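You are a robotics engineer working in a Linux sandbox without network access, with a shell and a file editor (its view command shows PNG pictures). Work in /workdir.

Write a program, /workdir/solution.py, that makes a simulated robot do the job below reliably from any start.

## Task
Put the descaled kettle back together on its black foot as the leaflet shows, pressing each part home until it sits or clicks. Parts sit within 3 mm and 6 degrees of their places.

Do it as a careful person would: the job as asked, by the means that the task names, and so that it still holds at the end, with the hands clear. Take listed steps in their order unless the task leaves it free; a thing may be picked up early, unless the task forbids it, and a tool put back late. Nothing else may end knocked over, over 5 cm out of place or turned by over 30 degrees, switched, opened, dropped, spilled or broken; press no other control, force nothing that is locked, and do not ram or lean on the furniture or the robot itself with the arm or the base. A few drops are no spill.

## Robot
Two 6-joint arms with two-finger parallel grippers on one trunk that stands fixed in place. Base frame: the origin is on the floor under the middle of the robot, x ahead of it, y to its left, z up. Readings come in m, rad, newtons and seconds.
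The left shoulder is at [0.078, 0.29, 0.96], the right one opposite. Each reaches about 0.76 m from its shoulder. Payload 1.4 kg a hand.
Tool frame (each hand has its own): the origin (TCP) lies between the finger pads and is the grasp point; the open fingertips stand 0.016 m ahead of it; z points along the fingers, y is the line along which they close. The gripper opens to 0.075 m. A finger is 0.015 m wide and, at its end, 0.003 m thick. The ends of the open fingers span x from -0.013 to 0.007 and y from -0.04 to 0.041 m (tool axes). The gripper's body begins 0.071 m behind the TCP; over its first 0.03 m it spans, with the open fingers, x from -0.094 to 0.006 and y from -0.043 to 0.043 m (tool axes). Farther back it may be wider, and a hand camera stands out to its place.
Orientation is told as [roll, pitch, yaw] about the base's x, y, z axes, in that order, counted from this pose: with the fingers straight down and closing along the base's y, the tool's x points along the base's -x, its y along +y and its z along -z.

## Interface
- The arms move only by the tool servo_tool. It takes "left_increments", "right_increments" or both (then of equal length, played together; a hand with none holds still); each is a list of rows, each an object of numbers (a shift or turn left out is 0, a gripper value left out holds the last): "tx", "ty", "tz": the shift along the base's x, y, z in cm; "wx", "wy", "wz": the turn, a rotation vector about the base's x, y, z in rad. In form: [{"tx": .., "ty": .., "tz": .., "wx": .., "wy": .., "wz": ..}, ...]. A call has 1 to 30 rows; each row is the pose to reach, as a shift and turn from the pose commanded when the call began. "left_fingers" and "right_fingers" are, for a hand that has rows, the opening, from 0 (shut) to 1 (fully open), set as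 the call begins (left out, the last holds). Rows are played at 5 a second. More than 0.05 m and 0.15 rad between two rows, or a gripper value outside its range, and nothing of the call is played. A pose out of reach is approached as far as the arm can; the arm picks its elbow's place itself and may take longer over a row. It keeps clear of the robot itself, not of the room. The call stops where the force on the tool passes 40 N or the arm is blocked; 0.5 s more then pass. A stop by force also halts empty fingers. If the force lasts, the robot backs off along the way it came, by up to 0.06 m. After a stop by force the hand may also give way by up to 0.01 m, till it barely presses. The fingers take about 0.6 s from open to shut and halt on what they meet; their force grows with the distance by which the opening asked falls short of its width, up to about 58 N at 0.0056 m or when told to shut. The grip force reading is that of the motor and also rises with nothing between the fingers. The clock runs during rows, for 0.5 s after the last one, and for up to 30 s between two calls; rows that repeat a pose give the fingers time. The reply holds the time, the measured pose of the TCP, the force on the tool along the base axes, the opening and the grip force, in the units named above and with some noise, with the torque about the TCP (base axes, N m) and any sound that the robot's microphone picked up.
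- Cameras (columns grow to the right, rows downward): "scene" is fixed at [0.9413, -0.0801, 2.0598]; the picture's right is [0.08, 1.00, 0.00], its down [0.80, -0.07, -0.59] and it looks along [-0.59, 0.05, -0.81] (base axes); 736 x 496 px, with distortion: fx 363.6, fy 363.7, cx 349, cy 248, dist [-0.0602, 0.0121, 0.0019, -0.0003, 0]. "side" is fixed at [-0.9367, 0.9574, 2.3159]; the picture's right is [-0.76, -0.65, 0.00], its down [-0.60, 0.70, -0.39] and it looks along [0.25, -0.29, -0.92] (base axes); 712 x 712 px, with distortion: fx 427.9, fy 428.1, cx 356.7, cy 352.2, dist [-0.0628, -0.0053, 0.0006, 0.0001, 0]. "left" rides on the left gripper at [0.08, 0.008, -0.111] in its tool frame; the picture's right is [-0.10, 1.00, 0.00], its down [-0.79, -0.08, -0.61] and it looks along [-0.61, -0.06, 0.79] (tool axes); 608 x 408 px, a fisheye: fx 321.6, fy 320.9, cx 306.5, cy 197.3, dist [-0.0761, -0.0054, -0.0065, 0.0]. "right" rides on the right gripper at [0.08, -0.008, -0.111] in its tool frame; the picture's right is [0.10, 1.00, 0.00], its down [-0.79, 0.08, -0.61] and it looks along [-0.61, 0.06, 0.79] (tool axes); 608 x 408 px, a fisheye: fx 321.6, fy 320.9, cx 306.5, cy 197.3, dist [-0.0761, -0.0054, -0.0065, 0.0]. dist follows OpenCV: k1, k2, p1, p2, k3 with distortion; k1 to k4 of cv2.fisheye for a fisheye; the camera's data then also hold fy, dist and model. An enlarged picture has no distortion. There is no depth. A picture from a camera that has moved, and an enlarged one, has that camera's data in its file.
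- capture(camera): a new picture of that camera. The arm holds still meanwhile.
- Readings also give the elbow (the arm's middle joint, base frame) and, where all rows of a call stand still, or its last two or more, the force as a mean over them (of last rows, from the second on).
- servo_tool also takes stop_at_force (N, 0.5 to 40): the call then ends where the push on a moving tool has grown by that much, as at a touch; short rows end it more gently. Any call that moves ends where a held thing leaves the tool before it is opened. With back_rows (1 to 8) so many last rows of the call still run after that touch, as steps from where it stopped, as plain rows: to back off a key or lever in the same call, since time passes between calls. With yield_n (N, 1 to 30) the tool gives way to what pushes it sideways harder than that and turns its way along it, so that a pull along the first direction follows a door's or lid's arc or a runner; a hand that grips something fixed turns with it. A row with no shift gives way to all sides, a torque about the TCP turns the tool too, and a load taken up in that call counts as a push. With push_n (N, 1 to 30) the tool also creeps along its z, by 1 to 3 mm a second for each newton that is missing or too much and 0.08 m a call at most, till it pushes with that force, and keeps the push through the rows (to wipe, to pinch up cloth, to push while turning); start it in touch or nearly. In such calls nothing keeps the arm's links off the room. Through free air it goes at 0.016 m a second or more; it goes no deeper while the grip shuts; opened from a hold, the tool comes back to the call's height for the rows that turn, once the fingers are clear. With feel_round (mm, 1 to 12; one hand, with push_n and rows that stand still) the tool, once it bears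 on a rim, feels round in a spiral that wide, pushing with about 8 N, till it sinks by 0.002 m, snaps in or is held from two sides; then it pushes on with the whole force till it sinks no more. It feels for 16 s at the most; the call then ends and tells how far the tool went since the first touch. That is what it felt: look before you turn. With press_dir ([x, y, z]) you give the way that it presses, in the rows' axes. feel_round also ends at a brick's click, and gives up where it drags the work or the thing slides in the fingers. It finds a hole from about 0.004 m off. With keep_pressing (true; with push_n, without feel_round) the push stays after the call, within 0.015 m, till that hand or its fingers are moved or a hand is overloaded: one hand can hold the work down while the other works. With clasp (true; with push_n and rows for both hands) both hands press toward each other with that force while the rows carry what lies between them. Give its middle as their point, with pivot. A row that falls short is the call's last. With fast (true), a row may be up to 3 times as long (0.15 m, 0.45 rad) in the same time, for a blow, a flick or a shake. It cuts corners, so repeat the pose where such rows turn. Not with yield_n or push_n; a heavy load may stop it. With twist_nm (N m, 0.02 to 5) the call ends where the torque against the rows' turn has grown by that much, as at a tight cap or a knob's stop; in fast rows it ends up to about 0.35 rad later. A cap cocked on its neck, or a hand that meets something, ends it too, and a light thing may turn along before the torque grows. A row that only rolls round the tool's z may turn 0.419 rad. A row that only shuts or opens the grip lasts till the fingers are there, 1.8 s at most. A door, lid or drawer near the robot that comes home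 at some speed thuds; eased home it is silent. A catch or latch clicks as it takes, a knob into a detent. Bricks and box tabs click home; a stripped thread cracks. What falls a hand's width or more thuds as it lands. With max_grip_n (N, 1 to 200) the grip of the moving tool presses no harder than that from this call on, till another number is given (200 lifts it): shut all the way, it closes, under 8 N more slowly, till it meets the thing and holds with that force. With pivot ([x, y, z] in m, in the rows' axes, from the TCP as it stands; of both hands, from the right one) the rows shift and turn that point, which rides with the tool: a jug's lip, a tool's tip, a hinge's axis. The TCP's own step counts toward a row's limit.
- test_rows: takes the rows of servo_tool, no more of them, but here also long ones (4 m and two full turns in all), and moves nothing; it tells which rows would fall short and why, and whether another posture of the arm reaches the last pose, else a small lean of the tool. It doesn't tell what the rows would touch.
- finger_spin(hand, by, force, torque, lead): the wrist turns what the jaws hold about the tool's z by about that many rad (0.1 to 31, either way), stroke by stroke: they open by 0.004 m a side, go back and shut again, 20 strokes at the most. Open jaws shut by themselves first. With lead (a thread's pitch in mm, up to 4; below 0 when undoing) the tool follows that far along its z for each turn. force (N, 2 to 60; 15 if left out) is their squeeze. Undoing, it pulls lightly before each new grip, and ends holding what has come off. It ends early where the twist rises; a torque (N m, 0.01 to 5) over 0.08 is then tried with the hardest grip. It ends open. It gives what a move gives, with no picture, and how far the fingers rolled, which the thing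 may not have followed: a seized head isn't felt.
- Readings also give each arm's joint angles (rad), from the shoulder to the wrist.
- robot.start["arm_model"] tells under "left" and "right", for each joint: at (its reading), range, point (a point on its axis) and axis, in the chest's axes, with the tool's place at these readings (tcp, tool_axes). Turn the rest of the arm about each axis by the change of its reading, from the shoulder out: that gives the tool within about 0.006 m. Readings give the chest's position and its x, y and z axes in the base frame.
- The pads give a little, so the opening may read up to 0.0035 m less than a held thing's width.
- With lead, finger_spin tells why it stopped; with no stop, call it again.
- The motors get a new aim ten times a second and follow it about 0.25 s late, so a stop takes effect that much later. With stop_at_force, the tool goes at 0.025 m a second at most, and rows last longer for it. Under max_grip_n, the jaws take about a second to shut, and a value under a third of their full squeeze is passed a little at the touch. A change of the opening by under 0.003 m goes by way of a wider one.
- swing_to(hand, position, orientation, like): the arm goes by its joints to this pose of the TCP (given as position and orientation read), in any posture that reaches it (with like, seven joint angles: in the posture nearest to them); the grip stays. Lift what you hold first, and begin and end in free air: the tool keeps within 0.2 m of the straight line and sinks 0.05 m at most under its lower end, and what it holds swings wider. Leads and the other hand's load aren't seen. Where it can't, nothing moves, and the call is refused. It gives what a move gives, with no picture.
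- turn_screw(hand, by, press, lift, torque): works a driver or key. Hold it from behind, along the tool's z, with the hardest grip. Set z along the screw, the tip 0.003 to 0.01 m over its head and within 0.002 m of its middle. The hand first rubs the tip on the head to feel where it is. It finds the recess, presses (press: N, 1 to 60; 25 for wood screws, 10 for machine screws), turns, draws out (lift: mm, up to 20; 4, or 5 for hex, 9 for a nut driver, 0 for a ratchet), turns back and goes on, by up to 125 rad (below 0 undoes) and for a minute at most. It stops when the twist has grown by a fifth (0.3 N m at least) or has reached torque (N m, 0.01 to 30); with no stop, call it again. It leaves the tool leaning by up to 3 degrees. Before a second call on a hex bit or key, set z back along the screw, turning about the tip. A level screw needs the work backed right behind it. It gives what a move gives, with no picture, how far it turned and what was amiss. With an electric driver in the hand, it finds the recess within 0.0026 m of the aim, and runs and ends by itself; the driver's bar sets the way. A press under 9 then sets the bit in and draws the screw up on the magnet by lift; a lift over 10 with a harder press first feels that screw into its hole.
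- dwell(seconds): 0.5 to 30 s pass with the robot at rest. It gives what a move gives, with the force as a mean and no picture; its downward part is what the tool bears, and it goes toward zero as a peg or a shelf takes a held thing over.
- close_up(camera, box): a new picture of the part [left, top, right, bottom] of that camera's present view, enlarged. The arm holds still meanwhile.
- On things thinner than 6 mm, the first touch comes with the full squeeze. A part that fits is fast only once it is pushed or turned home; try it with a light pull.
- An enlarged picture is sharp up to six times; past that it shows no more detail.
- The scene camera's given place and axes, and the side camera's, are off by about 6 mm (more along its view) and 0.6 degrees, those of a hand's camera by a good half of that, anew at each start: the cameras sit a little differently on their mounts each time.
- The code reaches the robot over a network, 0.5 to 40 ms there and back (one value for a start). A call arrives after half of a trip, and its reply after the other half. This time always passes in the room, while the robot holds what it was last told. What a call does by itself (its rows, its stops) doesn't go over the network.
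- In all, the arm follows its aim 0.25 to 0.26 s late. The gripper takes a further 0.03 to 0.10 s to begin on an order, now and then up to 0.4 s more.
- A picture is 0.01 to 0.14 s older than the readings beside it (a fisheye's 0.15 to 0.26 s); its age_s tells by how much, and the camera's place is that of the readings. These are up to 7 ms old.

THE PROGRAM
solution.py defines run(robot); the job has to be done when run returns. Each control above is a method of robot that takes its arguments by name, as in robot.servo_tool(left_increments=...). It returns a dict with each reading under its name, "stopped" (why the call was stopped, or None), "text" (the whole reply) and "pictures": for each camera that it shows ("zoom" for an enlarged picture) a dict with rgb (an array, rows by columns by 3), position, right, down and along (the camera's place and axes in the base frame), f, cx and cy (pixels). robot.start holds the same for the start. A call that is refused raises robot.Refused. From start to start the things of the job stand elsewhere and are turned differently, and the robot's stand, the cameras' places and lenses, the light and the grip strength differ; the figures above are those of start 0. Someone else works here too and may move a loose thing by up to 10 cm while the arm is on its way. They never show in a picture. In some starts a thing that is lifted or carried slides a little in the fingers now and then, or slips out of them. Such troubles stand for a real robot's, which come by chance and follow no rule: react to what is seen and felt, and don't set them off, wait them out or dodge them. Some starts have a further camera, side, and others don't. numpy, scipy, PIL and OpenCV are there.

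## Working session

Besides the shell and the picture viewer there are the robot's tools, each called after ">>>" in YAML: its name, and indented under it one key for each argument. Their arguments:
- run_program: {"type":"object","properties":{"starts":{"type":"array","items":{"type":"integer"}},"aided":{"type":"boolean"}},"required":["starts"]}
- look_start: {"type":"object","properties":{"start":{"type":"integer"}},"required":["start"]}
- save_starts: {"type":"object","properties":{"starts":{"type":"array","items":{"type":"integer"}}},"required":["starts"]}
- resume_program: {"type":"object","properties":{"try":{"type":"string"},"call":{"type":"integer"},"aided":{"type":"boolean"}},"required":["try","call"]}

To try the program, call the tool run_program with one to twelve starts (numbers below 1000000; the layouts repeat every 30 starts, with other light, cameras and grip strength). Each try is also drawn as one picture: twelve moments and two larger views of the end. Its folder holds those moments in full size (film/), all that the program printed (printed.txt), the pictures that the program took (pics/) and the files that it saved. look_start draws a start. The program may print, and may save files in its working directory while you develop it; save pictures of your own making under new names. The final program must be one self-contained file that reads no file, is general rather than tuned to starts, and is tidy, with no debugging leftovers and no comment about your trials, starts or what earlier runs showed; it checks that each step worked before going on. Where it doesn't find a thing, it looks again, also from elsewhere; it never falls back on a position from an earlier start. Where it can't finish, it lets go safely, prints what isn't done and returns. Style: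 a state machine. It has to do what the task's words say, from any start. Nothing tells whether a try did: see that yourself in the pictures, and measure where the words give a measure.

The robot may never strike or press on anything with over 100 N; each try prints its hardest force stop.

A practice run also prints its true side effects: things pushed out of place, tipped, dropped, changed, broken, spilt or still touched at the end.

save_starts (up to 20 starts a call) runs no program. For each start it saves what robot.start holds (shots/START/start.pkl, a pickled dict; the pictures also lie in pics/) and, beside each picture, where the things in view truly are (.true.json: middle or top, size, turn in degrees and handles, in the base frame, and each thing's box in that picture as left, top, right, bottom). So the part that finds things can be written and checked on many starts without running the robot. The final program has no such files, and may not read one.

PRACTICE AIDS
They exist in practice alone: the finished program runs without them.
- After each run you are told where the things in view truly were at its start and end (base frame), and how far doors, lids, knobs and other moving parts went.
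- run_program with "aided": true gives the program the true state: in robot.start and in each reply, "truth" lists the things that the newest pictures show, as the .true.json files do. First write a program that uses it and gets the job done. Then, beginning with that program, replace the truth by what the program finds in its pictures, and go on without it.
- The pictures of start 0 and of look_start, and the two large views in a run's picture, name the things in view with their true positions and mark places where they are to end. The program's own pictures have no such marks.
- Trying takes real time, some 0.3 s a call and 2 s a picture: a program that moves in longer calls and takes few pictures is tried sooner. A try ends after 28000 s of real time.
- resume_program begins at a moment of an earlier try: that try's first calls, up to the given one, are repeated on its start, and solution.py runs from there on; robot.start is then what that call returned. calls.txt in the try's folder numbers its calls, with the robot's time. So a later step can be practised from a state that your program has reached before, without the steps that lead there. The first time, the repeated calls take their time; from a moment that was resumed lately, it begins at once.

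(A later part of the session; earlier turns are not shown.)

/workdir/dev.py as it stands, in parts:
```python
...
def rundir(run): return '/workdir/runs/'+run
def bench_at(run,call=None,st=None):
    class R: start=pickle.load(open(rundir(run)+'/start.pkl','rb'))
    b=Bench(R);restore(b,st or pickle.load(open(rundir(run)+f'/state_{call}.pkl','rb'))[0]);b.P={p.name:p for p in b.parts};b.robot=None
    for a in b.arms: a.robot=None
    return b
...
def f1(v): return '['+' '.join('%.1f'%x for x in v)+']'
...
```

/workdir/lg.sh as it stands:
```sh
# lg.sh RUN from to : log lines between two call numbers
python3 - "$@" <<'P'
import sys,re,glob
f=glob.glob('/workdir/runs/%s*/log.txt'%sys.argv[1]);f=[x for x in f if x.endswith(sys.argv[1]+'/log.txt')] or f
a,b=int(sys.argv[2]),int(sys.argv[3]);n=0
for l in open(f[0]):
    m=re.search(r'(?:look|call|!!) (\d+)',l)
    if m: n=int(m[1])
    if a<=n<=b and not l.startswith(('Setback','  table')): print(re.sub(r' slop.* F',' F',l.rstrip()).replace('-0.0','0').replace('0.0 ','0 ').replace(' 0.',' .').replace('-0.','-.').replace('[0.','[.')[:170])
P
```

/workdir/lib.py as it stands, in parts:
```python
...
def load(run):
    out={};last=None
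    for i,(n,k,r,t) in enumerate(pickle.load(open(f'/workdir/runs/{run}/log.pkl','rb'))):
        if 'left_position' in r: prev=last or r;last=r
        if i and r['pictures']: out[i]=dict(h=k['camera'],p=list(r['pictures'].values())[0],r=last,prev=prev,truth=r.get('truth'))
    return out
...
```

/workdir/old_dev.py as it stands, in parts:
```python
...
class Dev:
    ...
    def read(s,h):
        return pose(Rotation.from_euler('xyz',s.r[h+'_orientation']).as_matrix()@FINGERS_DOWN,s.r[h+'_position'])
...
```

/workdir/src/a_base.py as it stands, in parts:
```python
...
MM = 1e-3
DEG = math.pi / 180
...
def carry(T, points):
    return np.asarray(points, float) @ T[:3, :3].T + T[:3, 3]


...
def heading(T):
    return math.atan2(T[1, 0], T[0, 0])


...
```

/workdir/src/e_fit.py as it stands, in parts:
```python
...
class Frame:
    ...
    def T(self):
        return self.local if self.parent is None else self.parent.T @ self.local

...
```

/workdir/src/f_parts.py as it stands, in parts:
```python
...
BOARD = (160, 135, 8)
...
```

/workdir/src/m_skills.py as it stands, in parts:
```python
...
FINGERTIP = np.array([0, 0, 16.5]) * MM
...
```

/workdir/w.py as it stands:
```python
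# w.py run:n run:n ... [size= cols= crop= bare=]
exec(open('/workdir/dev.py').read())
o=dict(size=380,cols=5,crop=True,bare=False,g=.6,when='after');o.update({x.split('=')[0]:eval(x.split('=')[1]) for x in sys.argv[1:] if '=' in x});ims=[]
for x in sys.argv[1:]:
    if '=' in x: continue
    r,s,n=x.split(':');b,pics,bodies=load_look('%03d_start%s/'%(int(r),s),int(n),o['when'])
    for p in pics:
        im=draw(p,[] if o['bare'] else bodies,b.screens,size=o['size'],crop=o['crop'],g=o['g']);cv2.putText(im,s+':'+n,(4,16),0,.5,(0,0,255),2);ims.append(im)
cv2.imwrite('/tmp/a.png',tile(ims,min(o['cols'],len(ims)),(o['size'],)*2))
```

```bash
cd /workdir && sed -n '/^def lid_shape/,/^def knob/p;/^def seal_shape/,/^def jug/p;/^def make_kinds/,/^LEAFLET/p' src/f_parts.py; grep -h -A14 '^lid .*pad' runs/03[234]_start*/log.txt | grep '^lid\|grip\|held d' | awk '/^lid/{if(l)print l; l=$2" "$3" "$8" "$9" "$10" "$11" "$12" "$13; n=0; next} /grip/{l=l" | "$2; next} n==0{l=l" | "$0; n=1} END{print l}' | cut -c1-150
```

```text
def seal_shape():
    return Shape(1.6).lathe("red", [(46.5, 0), (51.5, 0), (51.5, 16.7), (50.7, 18), (46.5, 18), (46.5, 0)]).finish()


def jug_shape():
def lid_shape():
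    shape = Shape(2).lathe("black", [(0, 0), (53.1, 0), (54.7, 8), (59.5, 8), (59.5, 12), (49, 12), (49, 4), (11, 4)])
    shape.step = 1.2
    return shape.lathe("black", [(11, 4), (11, 16), (7, 16), (7, 28.8), (5.8, 30), (0, 30)]).finish()


def knob_shape():
def make_kinds():
    def circle(radius, z):
        return spokes((np.arange(6) + 0.5) * math.pi / 3) * radius + EZ * z

    round_, headings = Kind.ROUND, np.outer(range(12, 350, 6), EZ)
    deep = [((-6, 2), 0.0)]
    firm = [((-2, 2), 0.0), ((-1, 6), 0.0), ((-1, 8), 0.2), ((0, 9.5), 0.7), ((-5, 8), 0.8), ((0, 11), 1.6)]
    kinds = {
        "foot": Kind(foot_shape(), "black", 1, 0,
                     [Pinch(out * 52.7 + EZ * 31, out, 9.5) for out in spokes(np.arange(45, 330, 15) * DEG)],
                     [], steepest=50, pads=(((-1, 9), 0.0),), weight=1.2, twins=headings),
        "block": Kind(block_shape(), "grey", 2, 14,
                      [Pinch((0, y, z), EX, 30, y / 24) for y in (0, 12, 24) for z in (10, 4)] + [Pinch((5, 0, 7), EZ, 14, 1)],
                      [(0, 0, 14)], twins=[180 * EX]),
        "thermostat": Kind(thermostat_shape(), "yellow", round_, 8,
                           [Pinch((0, 0, 15.5), EX, 19), Pinch((0, 0, 12.5), EX, 19, 0.3), Pinch((0, 0, 4), EX, 15, 0.5)],
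                           [(0, 0, 18)], pads=Kind.PADS[:6], catch=7),
        "plate": Kind(plate_shape(), "copper", round_, 10, [Pinch((0, 0, 18), EX, 18)], [(0, 0, 26)], steepest=60, weight=1.2),
        "seal": Kind(seal_shape(), "red", round_, 7, [Pinch((49, 0, 14), EX, 5)], circle(49, 18), steepest=50),
        "jug": Kind(jug_shape(), "steel", 1, 11,
                    [Pinch(out * 56.2 + EZ * 116, out, 4) for out in spokes(np.r_[45:136:15, -135:-44:15] * DEG)],
                    circle(56.2, 125), steepest=50, pads=deep, weight=2, approach=31, twins=headings, askew=0.8, catch=8),
        "pipe": Kind(pipe_shape(), "cream", round_, 26,
                     [Pinch((0, 0, 65), EX, 11), Pinch((0, 0, 50), EX, 11, 0.5), Pinch((0, 0, 35), EX, 11, 0.5)],
                     [(0, 0, 70)], drops=(0, 8, 15), approach=91, reversible=True),
        "filter": Kind(filter_shape(), "cream", 1, 36,
                       [Pinch((0, 0, 45), EY, 34), Pinch((0, 0, 25), EY, 34, 0.5), Pinch((11, 0, 45), EY, 4, 0.5),
                        Pinch((0, 10, 25), EZ, 50, 1), Pinch((0, -10, 25), EZ, 50, 1),
                        Pinch((0, 12, 15), EX, 4, 1), Pinch((0, -12, 15), EX, 4, 1)], [(3, 0, 50)], drops=(0, 12, 22),
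                       usual=np.s_[2:5], approach=73),
        "gauge": Kind(gauge_shape(), "blue", round_, 26,
                      [Pinch((0, 0, 88), EX, 13), Pinch((0, 0, 70), EX, 13, 0.5), Pinch((0, 0, 50), EX, 13, 0.5)],
                      [(0, 0, 96)], reversible=True),
        "handle": Kind(handle_shape(), "black", 1, 11,
                       [Pinch((0, 0, z), axis, width, 0.3) for z in (35, 55, 75) for axis, width in ((EX, 18), (EY, 24))]
                       + [Pinch((-12, 0, 110), EY, 28), Pinch((-12, 0, 110), EX, 46, 0.3)], [(-22, 0, 119)],
                       pads=firm, usual=np.s_[:2], weight=0.6, askew=0.5, catch=4),
        "switch": Kind(switch_shape(), "slate", 1, 9,
                       [Pinch((0, 0, 16.5), EY, 24), Pinch((0, 0, 16.5), EX, 42, 0.4), Pinch((0, 0, 12), EY, 24, 0.3),
                        Pinch((0, 0, 12), EX, 42, 0.5), Pinch((0, 0, 4), EX, 12, 0.5), Pinch((0, 0, 4), EY, 10, 0.5)],
                       [(-2, 0, 21)], twins=[180 * EZ], catch=4),
        "cap": Kind(cap_shape(), "red", 2, 8,
                    [Pinch((0, 0, 14.3), EY, 19), Pinch((0, 0, 14.3), EX, 22), Pinch((0, 0, 10), EY, 19, 0.3),
                     Pinch((0, 0, 10), EX, 22, 0.3), Pinch((0, 0, 2), EY, 8, 0.5), Pinch((0, 0, 2), EX, 8, 0.5)],
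                    [(0, 0, 17)], twins=[90 * EZ], catch=7),
        "lens": Kind(lens_shape(), "orange", round_, 8, [Pinch((0, 0, 14.3), EX, 12), Pinch((0, 0, 10), EX, 12, 0.3)],
                     [(0, 0, 19)], catch=4),
        "lid": Kind(lid_shape(), "black", round_, 8, [Pinch((0, 0, 26), EX, 14), Pinch((0, 0, 11), EX, 22, 0.3)],
                    circle(35, 4), steepest=60, weight=0.6, catch=8),
        "knob": Kind(knob_shape(), "black", round_, 14, [Pinch((0, 0, 13), EX, 32), Pinch((0, 0, 6), EX, 32, 0.3)],
                     [(0, 0, 21)], twins=[180 * EX], catch=5),
    }
    for name, kind in kinds.items():
        kind.name = name
    return kinds


# The leaflet's steps: part, its kind, the part that it sits on, and where on that one (mm).
LEAFLET = [
r1.1[24/7 27/4] 25.] pad [ 0. 0. 11.] | 12.8 |   look 742 g0/3 0.67 held d [-0.5 -0.0 -0.1] [0.2 -0.0 -0.1] slop [-1.0 0.8 -0.2] F -2.1
r1.1[28/7 27/4] 25.] pad [ 0. 0. 11.] | 12.9 |   look 817 g0/3 0.64 held d [0.4 0.1 -1.4] [-0.1 -1.8 0.0] slop [-1.4 0.3 0.1] F -2.9
r1.1[27/7 27/4] 25.] pad [ 0. 0. 11.] | 13.0 |   look 839 g0/3 0.66 held d [-1.7 -0.0 0.2] [0.3 -0.2 -0.2] slop [-0.9 0.3 0.5] F -2.6
r0.8[13/7 20/4] 25.] pad [ 0. 0. 11.] | 12.7 |   look 824 g0/3 0.70 held d [0.0 0.1 0.0] [-0.0 -0.1 -0.0] slop [0.3 0.5 0.2] F -2.4
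r0.9[20/7 20/4] 25.] pad [ 0. 0. 11.] | 12.6 |   look 778 g0/3 0.71 held d [-0.9 -0.3 -0.9] [0.3 0.1 -0.0] slop [-2.4 -0.0 0.3] F -2.2
r1.2[30/7 33/4] 25.] pad [ 0. 0. 11.] | 20.5
r1.6[30/7 33/4] 25.] pad [ 0. 0. 11.] | 12.8 |   look 877 g0/3 0.66 held d [0.1 0.1 0.1] [-0.2 0.1 0.1] slop [-0.6 0.6 0.2] F -2.8
r1.4[39/7 38/4] 25.] pad [ 0. 0. 11.] | 0.0
r2.3[45/7 45/4] 25.] pad [ 0. 0. 11.] | 13.0 |   look 1497 g0/3 0.56 held d [-0.5 0.2 0.1] [-0.1 -0.1 -0.0] slop [-1.3 0.3 0.4] F -3.4
r1.3[33/7 33/4] 25.] pad [ 0. 0. 11.] | 20.5
r1.8[35/7 38/4] 25.] pad [ 0. 0. 11.] | 13.0 |   look 905 g0/3 0.65 held d [-0.3 0.3 -0.0] [-0.4 -0.1 0.2] slop [-0.9 1.0 0.7] F -3.3
r1.4[39/7 38/4] 25.] pad [ 0. 0. 11.] | 13.0 |   look 807 g0/3 0.64 held d [-0.5 0.2 0.1] [-0.1 0.0 0.0] slop [-1.0 0.7 0.2] F -3.2
r0.9[17/7 20/4] 25.] pad [ 0. 0. 11.] | 12.9 |   look 1073 g0/3 0.66 held d [-0.5 -0.0 -0.4] [0.4 -0.1 -0.2] slop [-0.7 1.6 -0.8] F -3.2
r0.9[20/7 20/4] 26.] pad [ 0. 0. 11.] | 12.8 |   look 745 g0/3 0.66 held d [0.1 0.3 -0.1] [-0.0 0.1 0.1] slop [-0.7 0.3 0.2] F -2.7
r1.3[33/7 33/4] 26.] pad [-0. 0. 11.] from | 12.7 |   look 813 g0/3 0.61 held d [0.0 0.1 0.1] [-0.1 -0.1 -0.1] slop [-1.4 0.9 0.4] F -3.1
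r0.7[4/7 0/4] 26.] pad [-1. 0. 7.] from | 12.7 |   look 814 g0/3 0.87 held d [0.0 -0.1 0.1] [0.0 0.0 0.0] slop [0.7 2.1 0.2] F -3.2
r0.8[16/7 20/4] 26.] pad [ 0. 0. 11.] | 12.7 |   look 829 g0/3 0.75 held d [0.1 -0.2 -0.5] [0.1 -0.0 -0.0] slop [-0.3 1.1 -0.2] F -2.6
r1.0[27/7 27/4] 26.] pad [ 0. 0. 11.] | 12.9 |   look 866 g0/3 0.62 held d [-0.0 -0.0 0.0] [0.2 0.1 -0.1] slop [-0.2 -0.2 0.6] F -2.8
r0.9[21/7 20/4] 26.] pad [ 0. 0. 11.] | 12.8 |   look 1055 g0/3 0.66 held d [-0.1 -0.2 0.2] [0.1 0.0 -0.0] slop [-0.8 0.2 0.1] F -1.8
r0.9[21/7 20/4] 26.] pad [ 0. 0. 11.] | 12.6 |   look 791 g0/3 0.68 held d [-0.0 0.3 0.3] [-0.1 0.0 -0.1] slop [-1.5 0.6 -0.2] F -3.2
r0.9[20/7 20/4] 26.] pad [ 0. 0. 11.] | 12.5 |   look 776 g0/3 0.74 held d [-0.2 0.1 0.1] [0.1 0.1 -0.0] slop [-0.0 0.3 0.0] F -1.8
r1.3[34/7 33/4] 26.] pad [-0. 0. 11.] from | 12.8 |   look 806 g0/3 0.61 held d [-0.3 -0.1 -0.2] [0.1 0.0 -0.0] slop [-1.3 0.5 0.4] F -3.3
r1.1[24/7 27/4] 26.] pad [ 0. 0. 11.] | 12.9 |   look 787 g0/3 0.70 held d [-0.0 -0.1 0.4] [0.1 0.0 -0.1] slop [-1.1 0.8 -0.0] F -2.1
r1.1[27/7 27/4] 26.] pad [ 0. 0. 11.] | 12.7 |   look 925 g0/3 0.67 held d [-0.0 0.2 -0.6] [-0.2 0.1 -0.0] slop [-1.3 0.2 -0.0] F -2.0
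r1.0[27/7 27/4] 26.] pad [ 0. 0. 11.] | 12.7 |   look 808 g0/3 0.72 held d [-0.2 0.2 -0.4] [0.1 -0.0 -0.3] slop [-1.0 0.8 0.1] F -2.8
r0.8[13/7 20/4] 26.] pad [ 0. 0. 11.] | 12.9 |   look 1118 g0/3 0.70 held d [-0.0 0.1 -0.5] [-0.1 -0.1 0.1] slop [0.5 0.5 -0.0] F -1.9
r0.9[21/7 20/4] 26.] pad [ 0. 0. 11.] | 12.9 |   look 817 g0/3 0.63 held d [-0.2 -0.0 -0.3] [0.1 -0.0 -0.0] slop [-1.3 0.9 -0.3] F -2.2
r1.2[30/7 33/4] 26.] pad [-0. 0. 11.] from | 12.7 |   look 836 g2/3 0.29 held d [3.7 -0.7 7.9] [3.7 -0.8 3.1] slop [-1.5 1.4 0.5] F -3.1
r0.5[None 32/4] pad [ 0. -0. 0.] from |   look 842 g0/3 0.61 0.78 0.26 held d [0.6 0.0 1.1] [0.2 -1.6 0.6] MISS [-2.7 3.1 21.6] [1.6 -1.2 0.0] slop [0
r1.4[38/7 38/4] 26.] pad [ 0. 0. 11.] | 13.0 |   look 904 g0/3 0.52 held d [0.1 0.3 0.0] [-0.3 0.1 -0.1] slop [-1.4 0.3 0.3] F -2.5
r1.1[28/7 27/4] 26.] pad [ 0. 0. 11.] | 12.7 |   look 873 g1/3 0.65 held d [4.1 -0.2 8.9] [0.2 -0.2 0.1] slop [-1.2 0.4 0.1] F -3.0
r0.3[None 27/4] 46.51] pad [0. 0. 0.] from |   look 879 g0/3 0.68 0.81 0.41 held d [0.4 0.0 -0.2] [-0.2 0.7 -0.3] MISS [-1.8 -0.5 24.4] [-0.1 0.7 0.0]
r1.4[32/7 33/4] 26.] pad [-0. 0. 11.] from | 13.0 |   look 871 g2/3 0.41 held d [-3.3 -0.8 0.5] [-0.0 -4.8 0.6] slop [-2.0 1.2 1.3] F -2.3
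r0.5[None 33/4] pad [0. 0. 0.] from [ |   look 877 g0/3 0.61 0.79 0.33 held d [1.0 0.1 0.8] [-0.1 0.6 0.2] MISS [-0.7 1.0 20.5] [0.1 0.9 -0.0] slop [0
r1.4[38/7 38/4] 26.] pad [ 0. 0. 11.] | 12.7 |   look 886 g0/3 0.62 held d [0.1 0.1 0.2] [-0.0 0.0 -0.1] slop [-1.3 0.8 0.4] F -1.8
r0.9[16/7 20/4] 26.] pad [ 0. 0. 11.] | 12.9 |   look 847 g0/3 0.69 held d [-0.5 0.3 -0.3] [-0.1 0.0 0.2] slop [-0.1 2.6 -0.5] F -1.8
```

```bash
cd /workdir && python3 w.py 34:94:856 34:94:859 34:96:889 34:96:892 34:92:$(ls runs/034_start92/look_053[0-3]* | tail -1 | sed 's/.*_0//;s/.pkl//') 34:96:873 size=440 cols=3; sed -n 1,28p src/k_plan.py | head -5; sed -n '/^class Planner/,/^def choose_site/p' src/k_plan.py; sed -n '/def with_holds/,/return/p' src/f_parts.py;  sed -n '/^def next_move/,$p' src/k_plan.py
```

```text
# ---------------------------------------------------------------- planning

BACK_OFFS = np.array([30, 36, 42, 50, 58, 66]) * MM
class Planner:
    """Chooses the moves that bring one part to its place, by way of the table where one grasp will not do.

    The kettle is reckoned with as it will stand when the part is due. For a part that is in a hand
    already, the first move keeps to that hand and its hold.
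    """

    TAKING = np.array([7, 4.5, 2.8]) * MM
    LEAVING = np.array([4, 2.2]) * MM
    STOP_COST, EASY, HARD, HOPELESS = 1.5, 3.0, 4.5, 30.0

    def __init__(self, bench, part, keep_off=()):
        self.bench, self.part, self.keep_off = bench, part, keep_off
        holder, finals = bench.holder(part), bench.finals(bench.site)
        present = holder and Grasp(inv(part.local), inv(part.local)[:3, 3], holder.width + MM, 3.0)
        self.kind = part.kind.with_holds(part.spurned, present)
        others = [body for body in bench.lying if part not in body.line()]
        coming = [Frame(finals[body], shape=body.shape) for body in bench.parts[:bench.parts.index(part)] if not body.seated]
        self.now, self.then = ([Room(bench, arm, bodies, [bench.other(arm).parked]) for arm in bench.arms]
                               for bodies in (others, others + coming))
        self.source, self.seat = self.taking(self.now), self.seating(finals[part])
        if holder:
            hold = bench.arms.index(holder), 0, len(self.kind.grasps) - 1
            self.source.charge(np.s_[:, :, :], np.inf)
            self.source.costs[hold], self.source.stops[hold] = 0, None
            self.source.charge(hold, -self.kind.penalties[-1])
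            self.seat.charge(np.s_[:, :, -1], 3 * self.kind.wariness[-1])

    def taking(self, rooms):
        skin = carry(self.part.T, self.kind.shape.skin)
        things = rooms[0].coarse.data
        beside = things[cKDTree(skin[:, :2]).query(things[:, :2], distance_upper_bound=0.008)[0] < 1, 2]
        rise = np.clip(beside.max(initial=0) + 0.014 - skin[:, 2].min(), 0.022, 0.05)
        return Station(rooms, self.kind, self.kind.variants(self.part.T), rise, self.TAKING)

    def seating(self, goal):
        kind = self.kind
        drops = np.repeat(kind.drops, kind.turns)
        poses = shifted(np.tile(goal @ kind.spins, (len(kind.drops), 1, 1)), np.outer(drops, EZ))
        return Station(self.then, kind, poses, kind.approach - drops, self.LEAVING, np.minimum(150 * drops, 0.5 + 20 * drops))

    def table_stops(self):
        """For level places with room about them: where the part is let go, where it then lies, and what that stop costs."""
        bench, kind = self.bench, self.kind
        things = cKDTree(np.vstack([self.now[0].coarse.data, bench.kettle_at(bench.site), *self.keep_off])[:, :2])

        def space(points, margin):
            level = bench.in_zone(points, margin + 0.02) & (bench.ground(points, margin) == bench.ground(points, -margin))
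            return things.query(points[:, :2])[0] * level

        spots = np.array(list(itertools.product(np.arange(0.25, 0.6, 0.015), np.arange(-0.54, 0.5, 0.015), [0.0])))
        spots[:, 2] = bench.ground(spots)
        reach = np.max([np.linalg.norm((spots - arm.chain.points[0])[:, :2], axis=1) for arm in bench.arms], axis=0)
        spaces = space(spots, kind.girth + 6 * MM) - kind.girth
        worth = np.where(spaces > 0.012, 3 - 2 * np.exp(-spaces / 0.04) - 0.5 * (reach > 0.56) - np.abs(spots[:, 0] - 0.43), 0)
        outline, stops = kind.shape.skin[kind.shape.skin_rank < 300 / len(kind.shape.skin)], []
        for _ in range(12):
            if worth.any():
                spot = spots[worth.argmax()]
                worth[np.linalg.norm(spots - spot, axis=1) < 0.085] = 0
                for rest, shakiness in kind.steady_rests:
                    for yaw in kind.yaws(rest, 20):
                        T = upright(*spot, yaw) @ rest
                        room = space(carry(T, outline), 5 * MM).min()
                        if room > 0.012:
                            fallen = [upright(*spot, yaw) @ way for way in [rest, *kind.tipping_into(rest)]]
                            lying, *tipping = [Station(self.then, kind, kind.variants(T), 0.022, self.TAKING) for T in fallen]
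                            cost = self.STOP_COST + shakiness + 2 * math.exp(-room / 0.012)
                            stops += [(lying, lying, cost)] + [(station, lying, cost + 3) for station in tipping]
        return stops

    def direct(self, source):
        move = best_move(source, self.seat)
        return Plan(move.cost if move else self.HOPELESS, move, True)

    def by_way_of_table(self, source, limit, dead_end=np.inf):
        """The cheapest chain of moves with at least one stop; a chain that ends on the table costs a dead end more."""
        ends, starts, extras = zip((self.seat, self.seat, 0.0), *self.table_stops())
        best, extras, penalties = Plan(limit, None, False), np.float32(extras), np.float32(np.tile(self.kind.penalties, 2))
        for round_ in range(120):
            onward, successors = np.r_[0, extras[1:] + dead_end].astype(np.float32), {}
            for _ in range(3):
                before = onward.copy()
                in_hand = penalties + functools.reduce(np.minimum,
                                                       (end.least + cost for end, cost in zip(ends, before) if cost < best.cost))
                for i, start in enumerate(starts):
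                    totals = start.least + in_hand
                    choice = totals.argmin()
                    if totals[choice] + extras[i] < onward[i] - 1e-3:
                        onward[i], successors[i] = totals[choice] + extras[i], (choice, before)
            taken = source.least + penalties
            totals = np.r_[np.inf, onward[1:]] + [(end.least + taken).min() for end in ends]
            chain = [totals.argmin()]
            if totals.min() > best.cost - 0.2 - 0.03 * round_:
                break
            while chain[-1] in successors:
                choice, costs = successors.pop(chain[-1])
                chain.append((costs + [end.least[choice] for end in ends]).argmin())
            moves = [best_move(start, ends[i]) for start, i in zip([source] + [starts[i] for i in chain], chain)]
            if all(moves):
                cost = sum(move.cost for move in moves) + extras[chain].sum() + (dead_end if chain[-1] else 0)
                best = min(best, Plan(cost, moves[0], False), key=lambda plan: plan.cost)
        return best

    def to_seat(self):
        plan = self.direct(self.source)
        detour = plan.cost > self.EASY and self.by_way_of_table(self.source, plan.cost - 0.5)
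        return detour if detour and detour.move else plan

    def aside(self, limit=HOPELESS):
        return self.by_way_of_table(self.source, limit, dead_end=10)

    def early(self):
        """A move to make now, if the kettle would leave the part hard to take."""
        source = self.taking(self.then)
        later = self.direct(source).cost
        if later > self.HARD:
            later = self.by_way_of_table(source, later).cost
        return self.by_way_of_table(self.source, later - 1) if later > self.HARD else Plan(later, None, False)


def in_the_way(bench, site, room=0.018):
    """The loose parts that would leave less than some room about the kettle; tall ones need more."""
    kettle = cKDTree(bench.kettle_at(site)[:, :2])
    skins = {part: carry(part.T, part.shape.skin) for part in bench.lying if part is not bench.foot}
    return [part for part, skin in skins.items()
            if kettle.query(skin[:, :2])[0].min() < room + 0.032 * (skin[:, 2].max() > TABLE_TOP + 0.06)]


def choose_site(bench):
    def with_holds(self, spurned, present):
        """The same kind, with the present grasp if there is one, and wary of grasps like some that have failed."""
        kind = copy.copy(self)
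        kind._take_grasps(self.grasps + [present] * bool(present))
        unlike = np.linalg.norm((kind.tools - np.reshape(spurned, (-1, 1, 4, 4))) * (1, 1, 1, 150), axis=(2, 3))
        kind.wariness = 0.4 * np.exp(-unlike ** 2).sum(0)
        kind.penalties += kind.wariness
        return kind
def next_move(bench, due):
    """The part to move next for the sake of the one that is due, and its plan."""
    held = next((arm.held for arm in bench.arms if arm.held), None)
    if held:
        planner = Planner(bench, held)
        plan = held is due and planner.to_seat()
        return held, plan if plan and plan.move else planner.aside()
    if due is bench.foot:
        for room, method in ((0.018, Planner.aside), (0.13, Planner.early)):
            for part in in_the_way(bench, bench.site, room):
                plan = method(Planner(bench, part))
                if plan.move:
                    return part, plan
    plan = Planner(bench, due).to_seat()
    if plan.move:
        return due, plan
    skin = carry(due.T, due.shape.skin)
    apart = {part: part.kind.tree.query(carry(inv(part.T), skin[::5]))[0].min() - part.middle[2] + TABLE_TOP
             for part in bench.lying if not part.seated and part is not due}
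    for part in sorted(apart, key=apart.get):
        clearing = apart[part] < 0.03 and Planner(bench, part, [around(due, 0.07)]).aside()
        if clearing and clearing.move:
            return part, clearing
    return due, planls: cannot access 'runs/034_start92/look_053[0-3]*': No such file or directory
Traceback (most recent call last):
  File "/workdir/w.py", line 6, in <module>
    r,s,n=x.split(':');b,pics,bodies=load_look('%03d_start%s/'%(int(r),s),int(n),o['when'])
                                                                          ~~~^^^
ValueError: invalid literal for int() with base 10: ''
```

View /tmp/a.png

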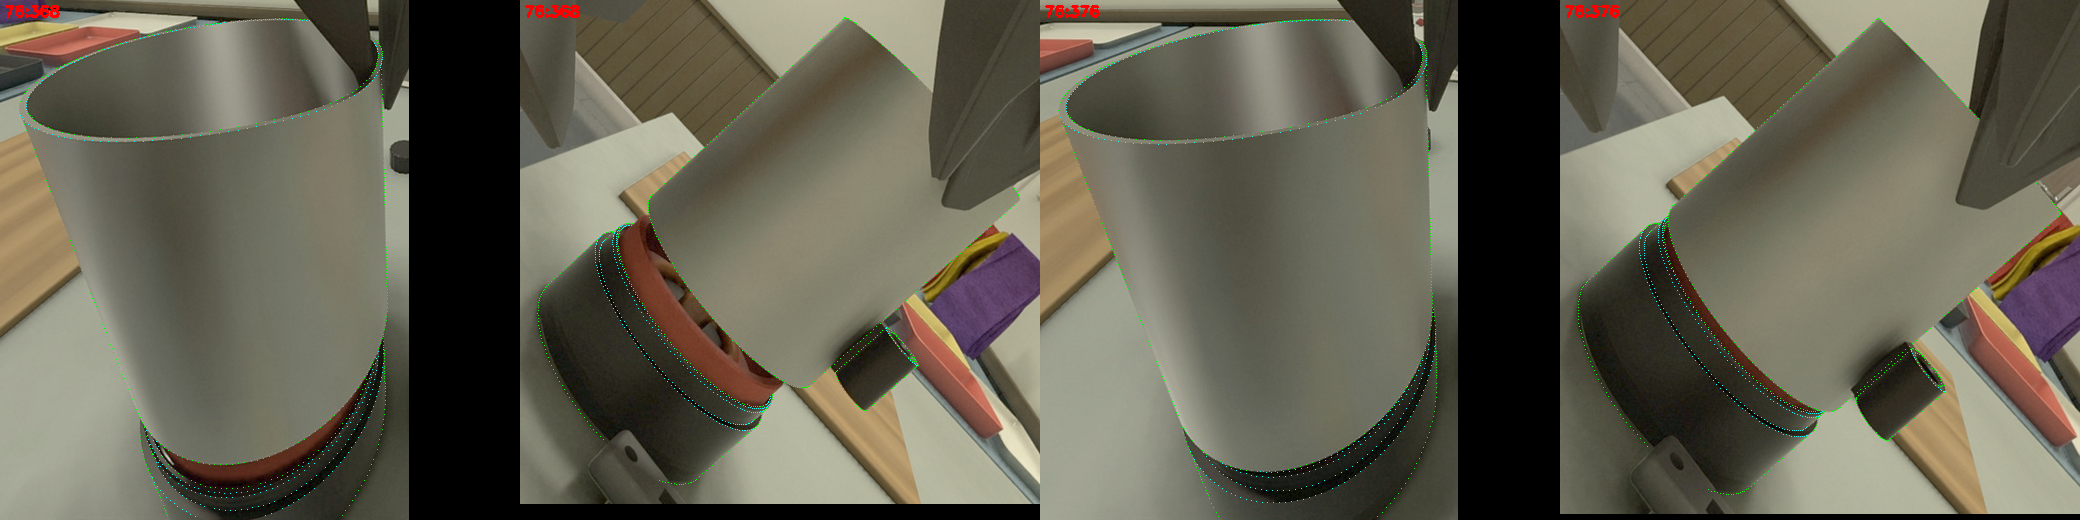

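```bash
cd /workdir && sh lg.sh 034_start92 520 556 | cut -c1-160; python3 w.py 34:94:856 34:94:859 34:96:889 34:96:892 34:92:$(ls runs/034_start92/look_052* | tail -1 | sed 's/.*_0//;s/.pkl//') 34:96:873 size=400 cols=3
```

```text
seal ring l1.0[0/7 0/4] pinch [49.  . 14.] pad [ .  . 11.] from [.4  .51 .74] to [ .38 02  .78] rise 17 call 520
  look 523 g0/3 .54 .41 .68 free d [-1.2 -1.1 1.9] [-5.5 -3.9 -.6] F 1.9
  look 529 g1/2 .64 free d [-1.3 1.0 .6] [.5 3.2 -1.2] F 2.2
  grip 0 force 13
!! 534 the seal ring is not where it was thought to be < take take
== RECOVER seal ring  call 534  t 1060 cpu 126 MB 310
  look 538 g0/2 .11 .91 .31 .00 free d [0 0 .0] [0 0 .0] F -.5
  look 538 g0/3 .49 free d [1.7 -.6 .3] [-.3 -1.7 -4.7] F -.5
  look 538 g0/7 .49 free d [1.7 -.6 .3] [-.3 -1.7 -4.7] F -.5
  look 538 g0/11 .49 free d [1.7 -.6 .3] [-.3 -1.7 -4.7] F -.5
  look 541 g0/2 .00 .74 .00 .00 free d [0 0 .0] [0 0 .0] F .8
  look 541 g0/3 .57 free d [2.8 -3.0 .2] [3.3 .9 -6.8] F .8
  look 541 g0/7 .57 free d [2.8 -3.0 .2] [3.3 .9 -6.8] F .8
  look 541 g0/11 .57 free d [2.8 -3.0 .2] [3.3 .9 -6.8] F .8
== CHOOSE seal ring  call 541  t 1078 cpu 129 MB 310
seal ring l1.3[7/7 10/4] pinch [49.  . 14.] pad [ .  . 11.] from [.4  .51 .75] to [ .38 02  .78] rise 17 call 543
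  look 546 g0/3 .60 .44 .74 free d [-2.3 2.7 1.0] [-4.1 -2.6 .4] F 1.2
  look 549 g1/2 .63 free d [-1.8 1.1 .6] [.9 2.2 -1.3] F 1.8
  grip 0 force 17
!! 554 the seal ring is not where it was thought to be < take take
== RECOVER seal ring  call 554  t 1102 cpu 132 MB 310
```

View /tmp/a.png

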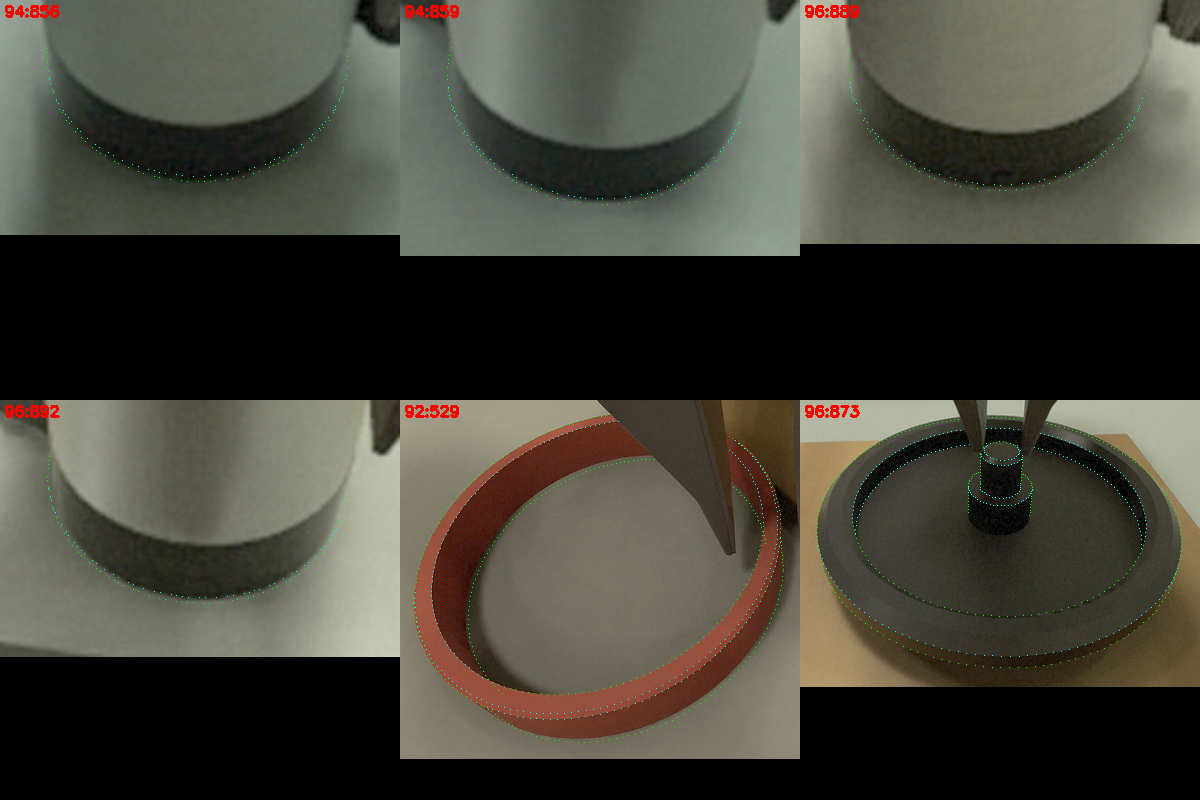

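```bash
cd /workdir && cat > /tmp/t10.py <<'E'
exec(open('/workdir/dev.py').read())
run='034_start92'
for f in sorted(glob.glob(rundir(run)+'/look_*.pkl')):
    n=int(f[-8:-4])
    if not 300<n<640: continue
    D=pickle.load(open(f,'rb'))
    if D['bodies'][:1]!=['seal ring']: continue
    b=bench_at(run,st=D['after']);p=b.P['seal ring'];t=D['truth']['seal ring'];a=b.arms[0]
    print(n,'true',t['centre'],t['tilt'],t['foot_top_z'],'err',f1((p.middle-t['centre'])/MM),'tilt %.0f'%(math.acos(abs(p.T[2,2]))/DEG),'up %.0f'%p.T[2,2],'slop',f1(a.tool.local[:3,3]/MM),'tip z %.0f'%(carry(a.tool.T,FINGERTIP)[2]/MM))
print(b.boards[1].T[:3,3],heading(b.boards[1].T)/DEG,BOARD,[t for t in D['truth'].values() if 'board' in t['name']])
E
python3 /tmp/t10.py | cut -c1-220; sh lg.sh 034_start92 300 372 | cut -c1-130 | head -24
```

```text
306 true [0.333, 0.533, 0.749] 0 [0.74, 0.758] err [3.5 7.7 0.0] tilt 1 up -1 slop [1.2 -0.9 0.2] tip z 785
318 true [0.358, 0.515, 0.749] 0 [0.74, 0.758] err [4.1 7.5 -0.1] tilt 0 up -1 slop [0.8 0.1 -0.3] tip z 838
350 true [0.39, 0.512, 0.749] 0 [0.74, 0.758] err [3.6 7.5 -0.1] tilt 0 up -1 slop [0.6 -0.3 0.3] tip z 838
360 true [0.352, 0.514, 0.749] 0 [0.74, 0.758] err [3.2 7.9 -0.0] tilt 0 up -1 slop [0.7 -0.2 0.3] tip z 839
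371 true [0.382, 0.511, 0.749] 0 [0.74, 0.758] err [3.6 8.7 -0.0] tilt 0 up -1 slop [0.4 0.5 0.1] tip z 839
383 true [0.343, 0.512, 0.749] 0 [0.74, 0.758] err [3.7 7.3 -0.1] tilt 0 up -1 slop [0.4 -0.2 0.4] tip z 837
393 true [0.376, 0.507, 0.749] 0 [0.74, 0.758] err [4.3 9.4 -0.0] tilt 0 up -1 slop [0.5 1.5 -0.5] tip z 840
403 true [0.409, 0.504, 0.749] 0 [0.74, 0.758] err [4.7 8.9 -0.2] tilt 0 up -1 slop [0.2 1.4 -0.8] tip z 838
413 true [0.441, 0.5, 0.749] 0 [0.74, 0.758] err [4.5 8.4 -0.4] tilt 0 up -1 slop [0.8 -0.4 -0.3] tip z 839
423 true [0.413, 0.523, 0.749] 0 [0.74, 0.758] err [3.6 7.9 -0.3] tilt 0 up -1 slop [-0.1 0.8 0.6] tip z 839
435 true [0.383, 0.506, 0.749] 0 [0.74, 0.758] err [3.6 7.8 0.1] tilt 0 up -1 slop [0.4 0.4 0.3] tip z 840
446 true [0.415, 0.503, 0.749] 0 [0.74, 0.758] err [4.9 9.3 -0.1] tilt 0 up -1 slop [0.1 1.4 -0.5] tip z 840
456 true [0.449, 0.5, 0.749] 0 [0.74, 0.758] err [4.0 8.1 -0.2] tilt 0 up -1 slop [0.5 -0.1 -0.6] tip z 839
seal ring l1.0[6/7 0/4] pinch [49.  . 14.] pad [ .  . 11.] from [.32 .49 .75] to [ .38 02  .78] rise 17 call 301
  look 306 g0/3 .01 .00 .54 free d [.4 -.5 0] [0 0 .0] F 2.2
  look 306 g3/7 .70 .00 .53 free d [15.7 50.9 -.8] [2.2 .3 34.8] F 2.2
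  look 306 g8/11 .99 .00 .53 free d [16.2 53.6 12.7] [-170.8 -32.7 -.6] F 2.2
!! 306 the seal ring lies otherwise than was thought < take take _check_place
== RECOVER seal ring  call 306  t 594 cpu 76 MB 310
== CHOOSE seal ring  call 307  t 601 cpu 76 MB 310
  look 311 g0/2 .00 .55 .00 .00 free d [0 0 .0] [0 0 .0] F .9
  bear 0: Fz 2.1 short [-6.4 4.2 2.8]
  look 318 g0/2 .45 .87 .44 .00 free d [0 0 .0] [0 0 .0] F -1.5
  look 318 g1/3 .98 free d [24.4 -17.9 1.0] [-.4 .2 .2] F -1.5
  look 318 g3/7 .97 free d [25.6 -18.1 -.1] [-.1 .2 -33.1] F -1.5
  look 318 g3/11 .97 free d [25.6 -18.1 -.1] [-.1 .2 -33.1] F -1.5
== CHOOSE seal ring  call 318  t 623 cpu 79 MB 310
jug l0.5[20/7 27/7] pinch [  .  -56.2 116. ] pad [-6.  .  2.] from [.57 .43 .75] to [.43 .25 .75] rise 22 call 320
  look 322 g0/3 .72 .00 .41 free d [.1 .3 -.1] [.1 -.2 -.1] F -1.7
  look 326 g0/2 .75 free d [-.2 .1 .1] [-.1 0 .0] F 1.9
  grip 3.5 force 30
  look 332 g0/3 .77 held d [.8 -2.5 -2.2] [1.9 -.1 .7] F -4.2
  look 334 g0/3 .78 held d [0 0 .0] [0 0 .0] F -2.2
  bear 1: Fz 6.7 short [-.6 .7 2.5]
  look 340 g0/3 .74 .65 .68 free d [-.6 -1.2 .4] [.2 0 .3] F -2.0
== CHOOSE seal ring  call 340  t 662 cpu 82 MB 310
  look 344 g0/2 .00 .53 .00 .00 free d [0 0 .0] [0 0 .0] F -.5Traceback (most recent call last):
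  File "/tmp/t10.py", line 9, in <module>
    print(n,'true',t['centre'],t['tilt'],t['foot_top_z'],'err',f1((p.middle-t['centre'])/MM),'tilt %.0f'%(math.acos(abs(p.T[2,2]))/DEG),'up %.0f'%p.T[2,2],'slop',f1(a.tool.local[:3,3]/MM),'tip z %.0f'%(carry(a.tool.T,FINGERTIP)[2]/MM))
                                                                                                          ~~~~~~~~~^^^^^^^^^^^^^^^
ValueError: math domain error
```

```bash
cd /workdir && sed -i 's/math.acos(abs(p.T\[2,2\]))/math.acos(min(1,abs(p.T[2,2])))/;s/300<n<640/505<n<600/' /tmp/t10.py && python3 /tmp/t10.py | cut -c1-170 | head -16; sed -n '/^class Kind/,/^def make_kinds/p' src/f_parts.py | grep -n -A3 'reversible\|def nearest\|def variants' | cut -c1-170
```

```text
515 true [0.402, 0.504, 0.749] 0 [0.74, 0.758] err [2.0 9.6 0.8] tilt 0 up 1 slop [0.4 1.7 -0.8] tip z 840
518 true [0.402, 0.504, 0.749] 0 [0.74, 0.758] err [-0.9 6.0 2.3] tilt 0 up 1 slop [0.3 -0.3 0.8] tip z 834
523 true [0.402, 0.504, 0.749] 0 [0.74, 0.758] err [-2.6 5.7 4.3] tilt 0 up 1 slop [-1.3 -0.2 3.8] tip z 775
529 true [0.402, 0.504, 0.749] 0 [0.74, 0.758] err [-3.5 6.7 4.9] tilt 0 up 1 slop [-4.0 -0.6 8.1] tip z 748
538 true [0.402, 0.504, 0.749] 0 [0.74, 0.758] err [-2.0 6.1 5.1] tilt 0 up 1 slop [0.4 1.4 -0.5] tip z 836
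541 true [0.402, 0.504, 0.749] 0 [0.74, 0.758] err [-0.6 3.2 5.0] tilt 0 up 1 slop [-0.2 0.1 0.6] tip z 834
546 true [0.402, 0.504, 0.749] 0 [0.74, 0.758] err [-3.2 6.5 6.0] tilt 0 up 1 slop [-0.8 0.4 2.2] tip z 780
549 true [0.402, 0.504, 0.749] 0 [0.74, 0.758] err [-4.7 7.5 6.6] tilt 0 up 1 slop [-2.8 -0.0 6.0] tip z 753
558 true [0.402, 0.504, 0.749] 0 [0.74, 0.758] err [-4.1 5.8 7.1] tilt 0 up 1 slop [0.2 0.3 -0.0] tip z 837
562 true [0.402, 0.504, 0.749] 0 [0.74, 0.758] err [-3.3 0.7 7.8] tilt 0 up 1 slop [-1.0 1.6 5.8] tip z 780
566 true [0.402, 0.504, 0.749] 0 [0.74, 0.758] err [-3.4 0.5 7.8] tilt 0 up 1 slop [-1.3 1.1 4.6] tip z 757
574 true [0.399, 0.504, 0.749] 0 [0.74, 0.758] err [-3.4 6.6 7.7] tilt 0 up 1 slop [0.2 1.0 -0.5] tip z 836
578 true [0.399, 0.504, 0.749] 0 [0.74, 0.758] err [-2.5 2.0 8.5] tilt 0 up 1 slop [-1.6 0.9 5.7] tip z 780
583 true [0.399, 0.504, 0.749] 0 [0.74, 0.758] err [-2.5 1.7 8.6] tilt 0 up 1 slop [-1.8 0.7 4.8] tip z 758
594 true [0.399, 0.504, 0.749] 0 [0.74, 0.758] err [-4.0 6.8 8.6] tilt 0 up 1 slop [0.3 1.3 -0.4] tip z 835
598 true [0.399, 0.504, 0.749] 0 [0.74, 0.758] err [-5.3 9.4 12.1] tilt 0 up 1 slop [-0.5 0.7 2.8] tip z 785
16:                 weight=0.2, approach=0, reversible=False, twins=(), askew=1.2, catch=0):
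17-        self.shape, self.paint, self.turns, self.entry, self.askew, self.catch = shape, paint, turns, entry * MM, askew, catch
18-        self.weight, self.centre, self.approach = weight, shape.skin.mean(0), max(approach, entry + 12) * MM
19-        self.inside = max(0.7 * entry, entry - 4) * MM
--
22:        self.flips = [np.eye(4)] + [turned(np.eye(4), EX * math.pi, shape.middle)] * reversible
23-        self.twins = [turned(np.eye(4), np.multiply(twin, DEG), shape.middle * EZ) for twin in twins]
24-        self._take_grasps([grasp for pinch in pinches for grasp in self._grasps(pinch, steepest, pads)])
25-        self.tree, self.girth = cKDTree(shape.skin), np.median(np.ptp(shape.skin, axis=0)) / 2
--
46:    def variants(self, T):
47-        """The poses that look like T; a round part's first one has its x level."""
48-        if self.turns == self.ROUND and abs(T[2, 2]) < 0.999:
49-            T = T @ upright(yaw=math.atan2(-T[2, 0], T[2, 1]))
--
52:    def nearest(self, T, other):
53-        """T, turned about its z so that it looks the same and is nearest to another pose."""
54-        R = T[:3, :3].T @ other[:3, :3]
55-        yaw, pitch = math.atan2(R[1, 0] - R[0, 1], R[0, 0] + R[1, 1]), 2 * math.pi / self.turns
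```

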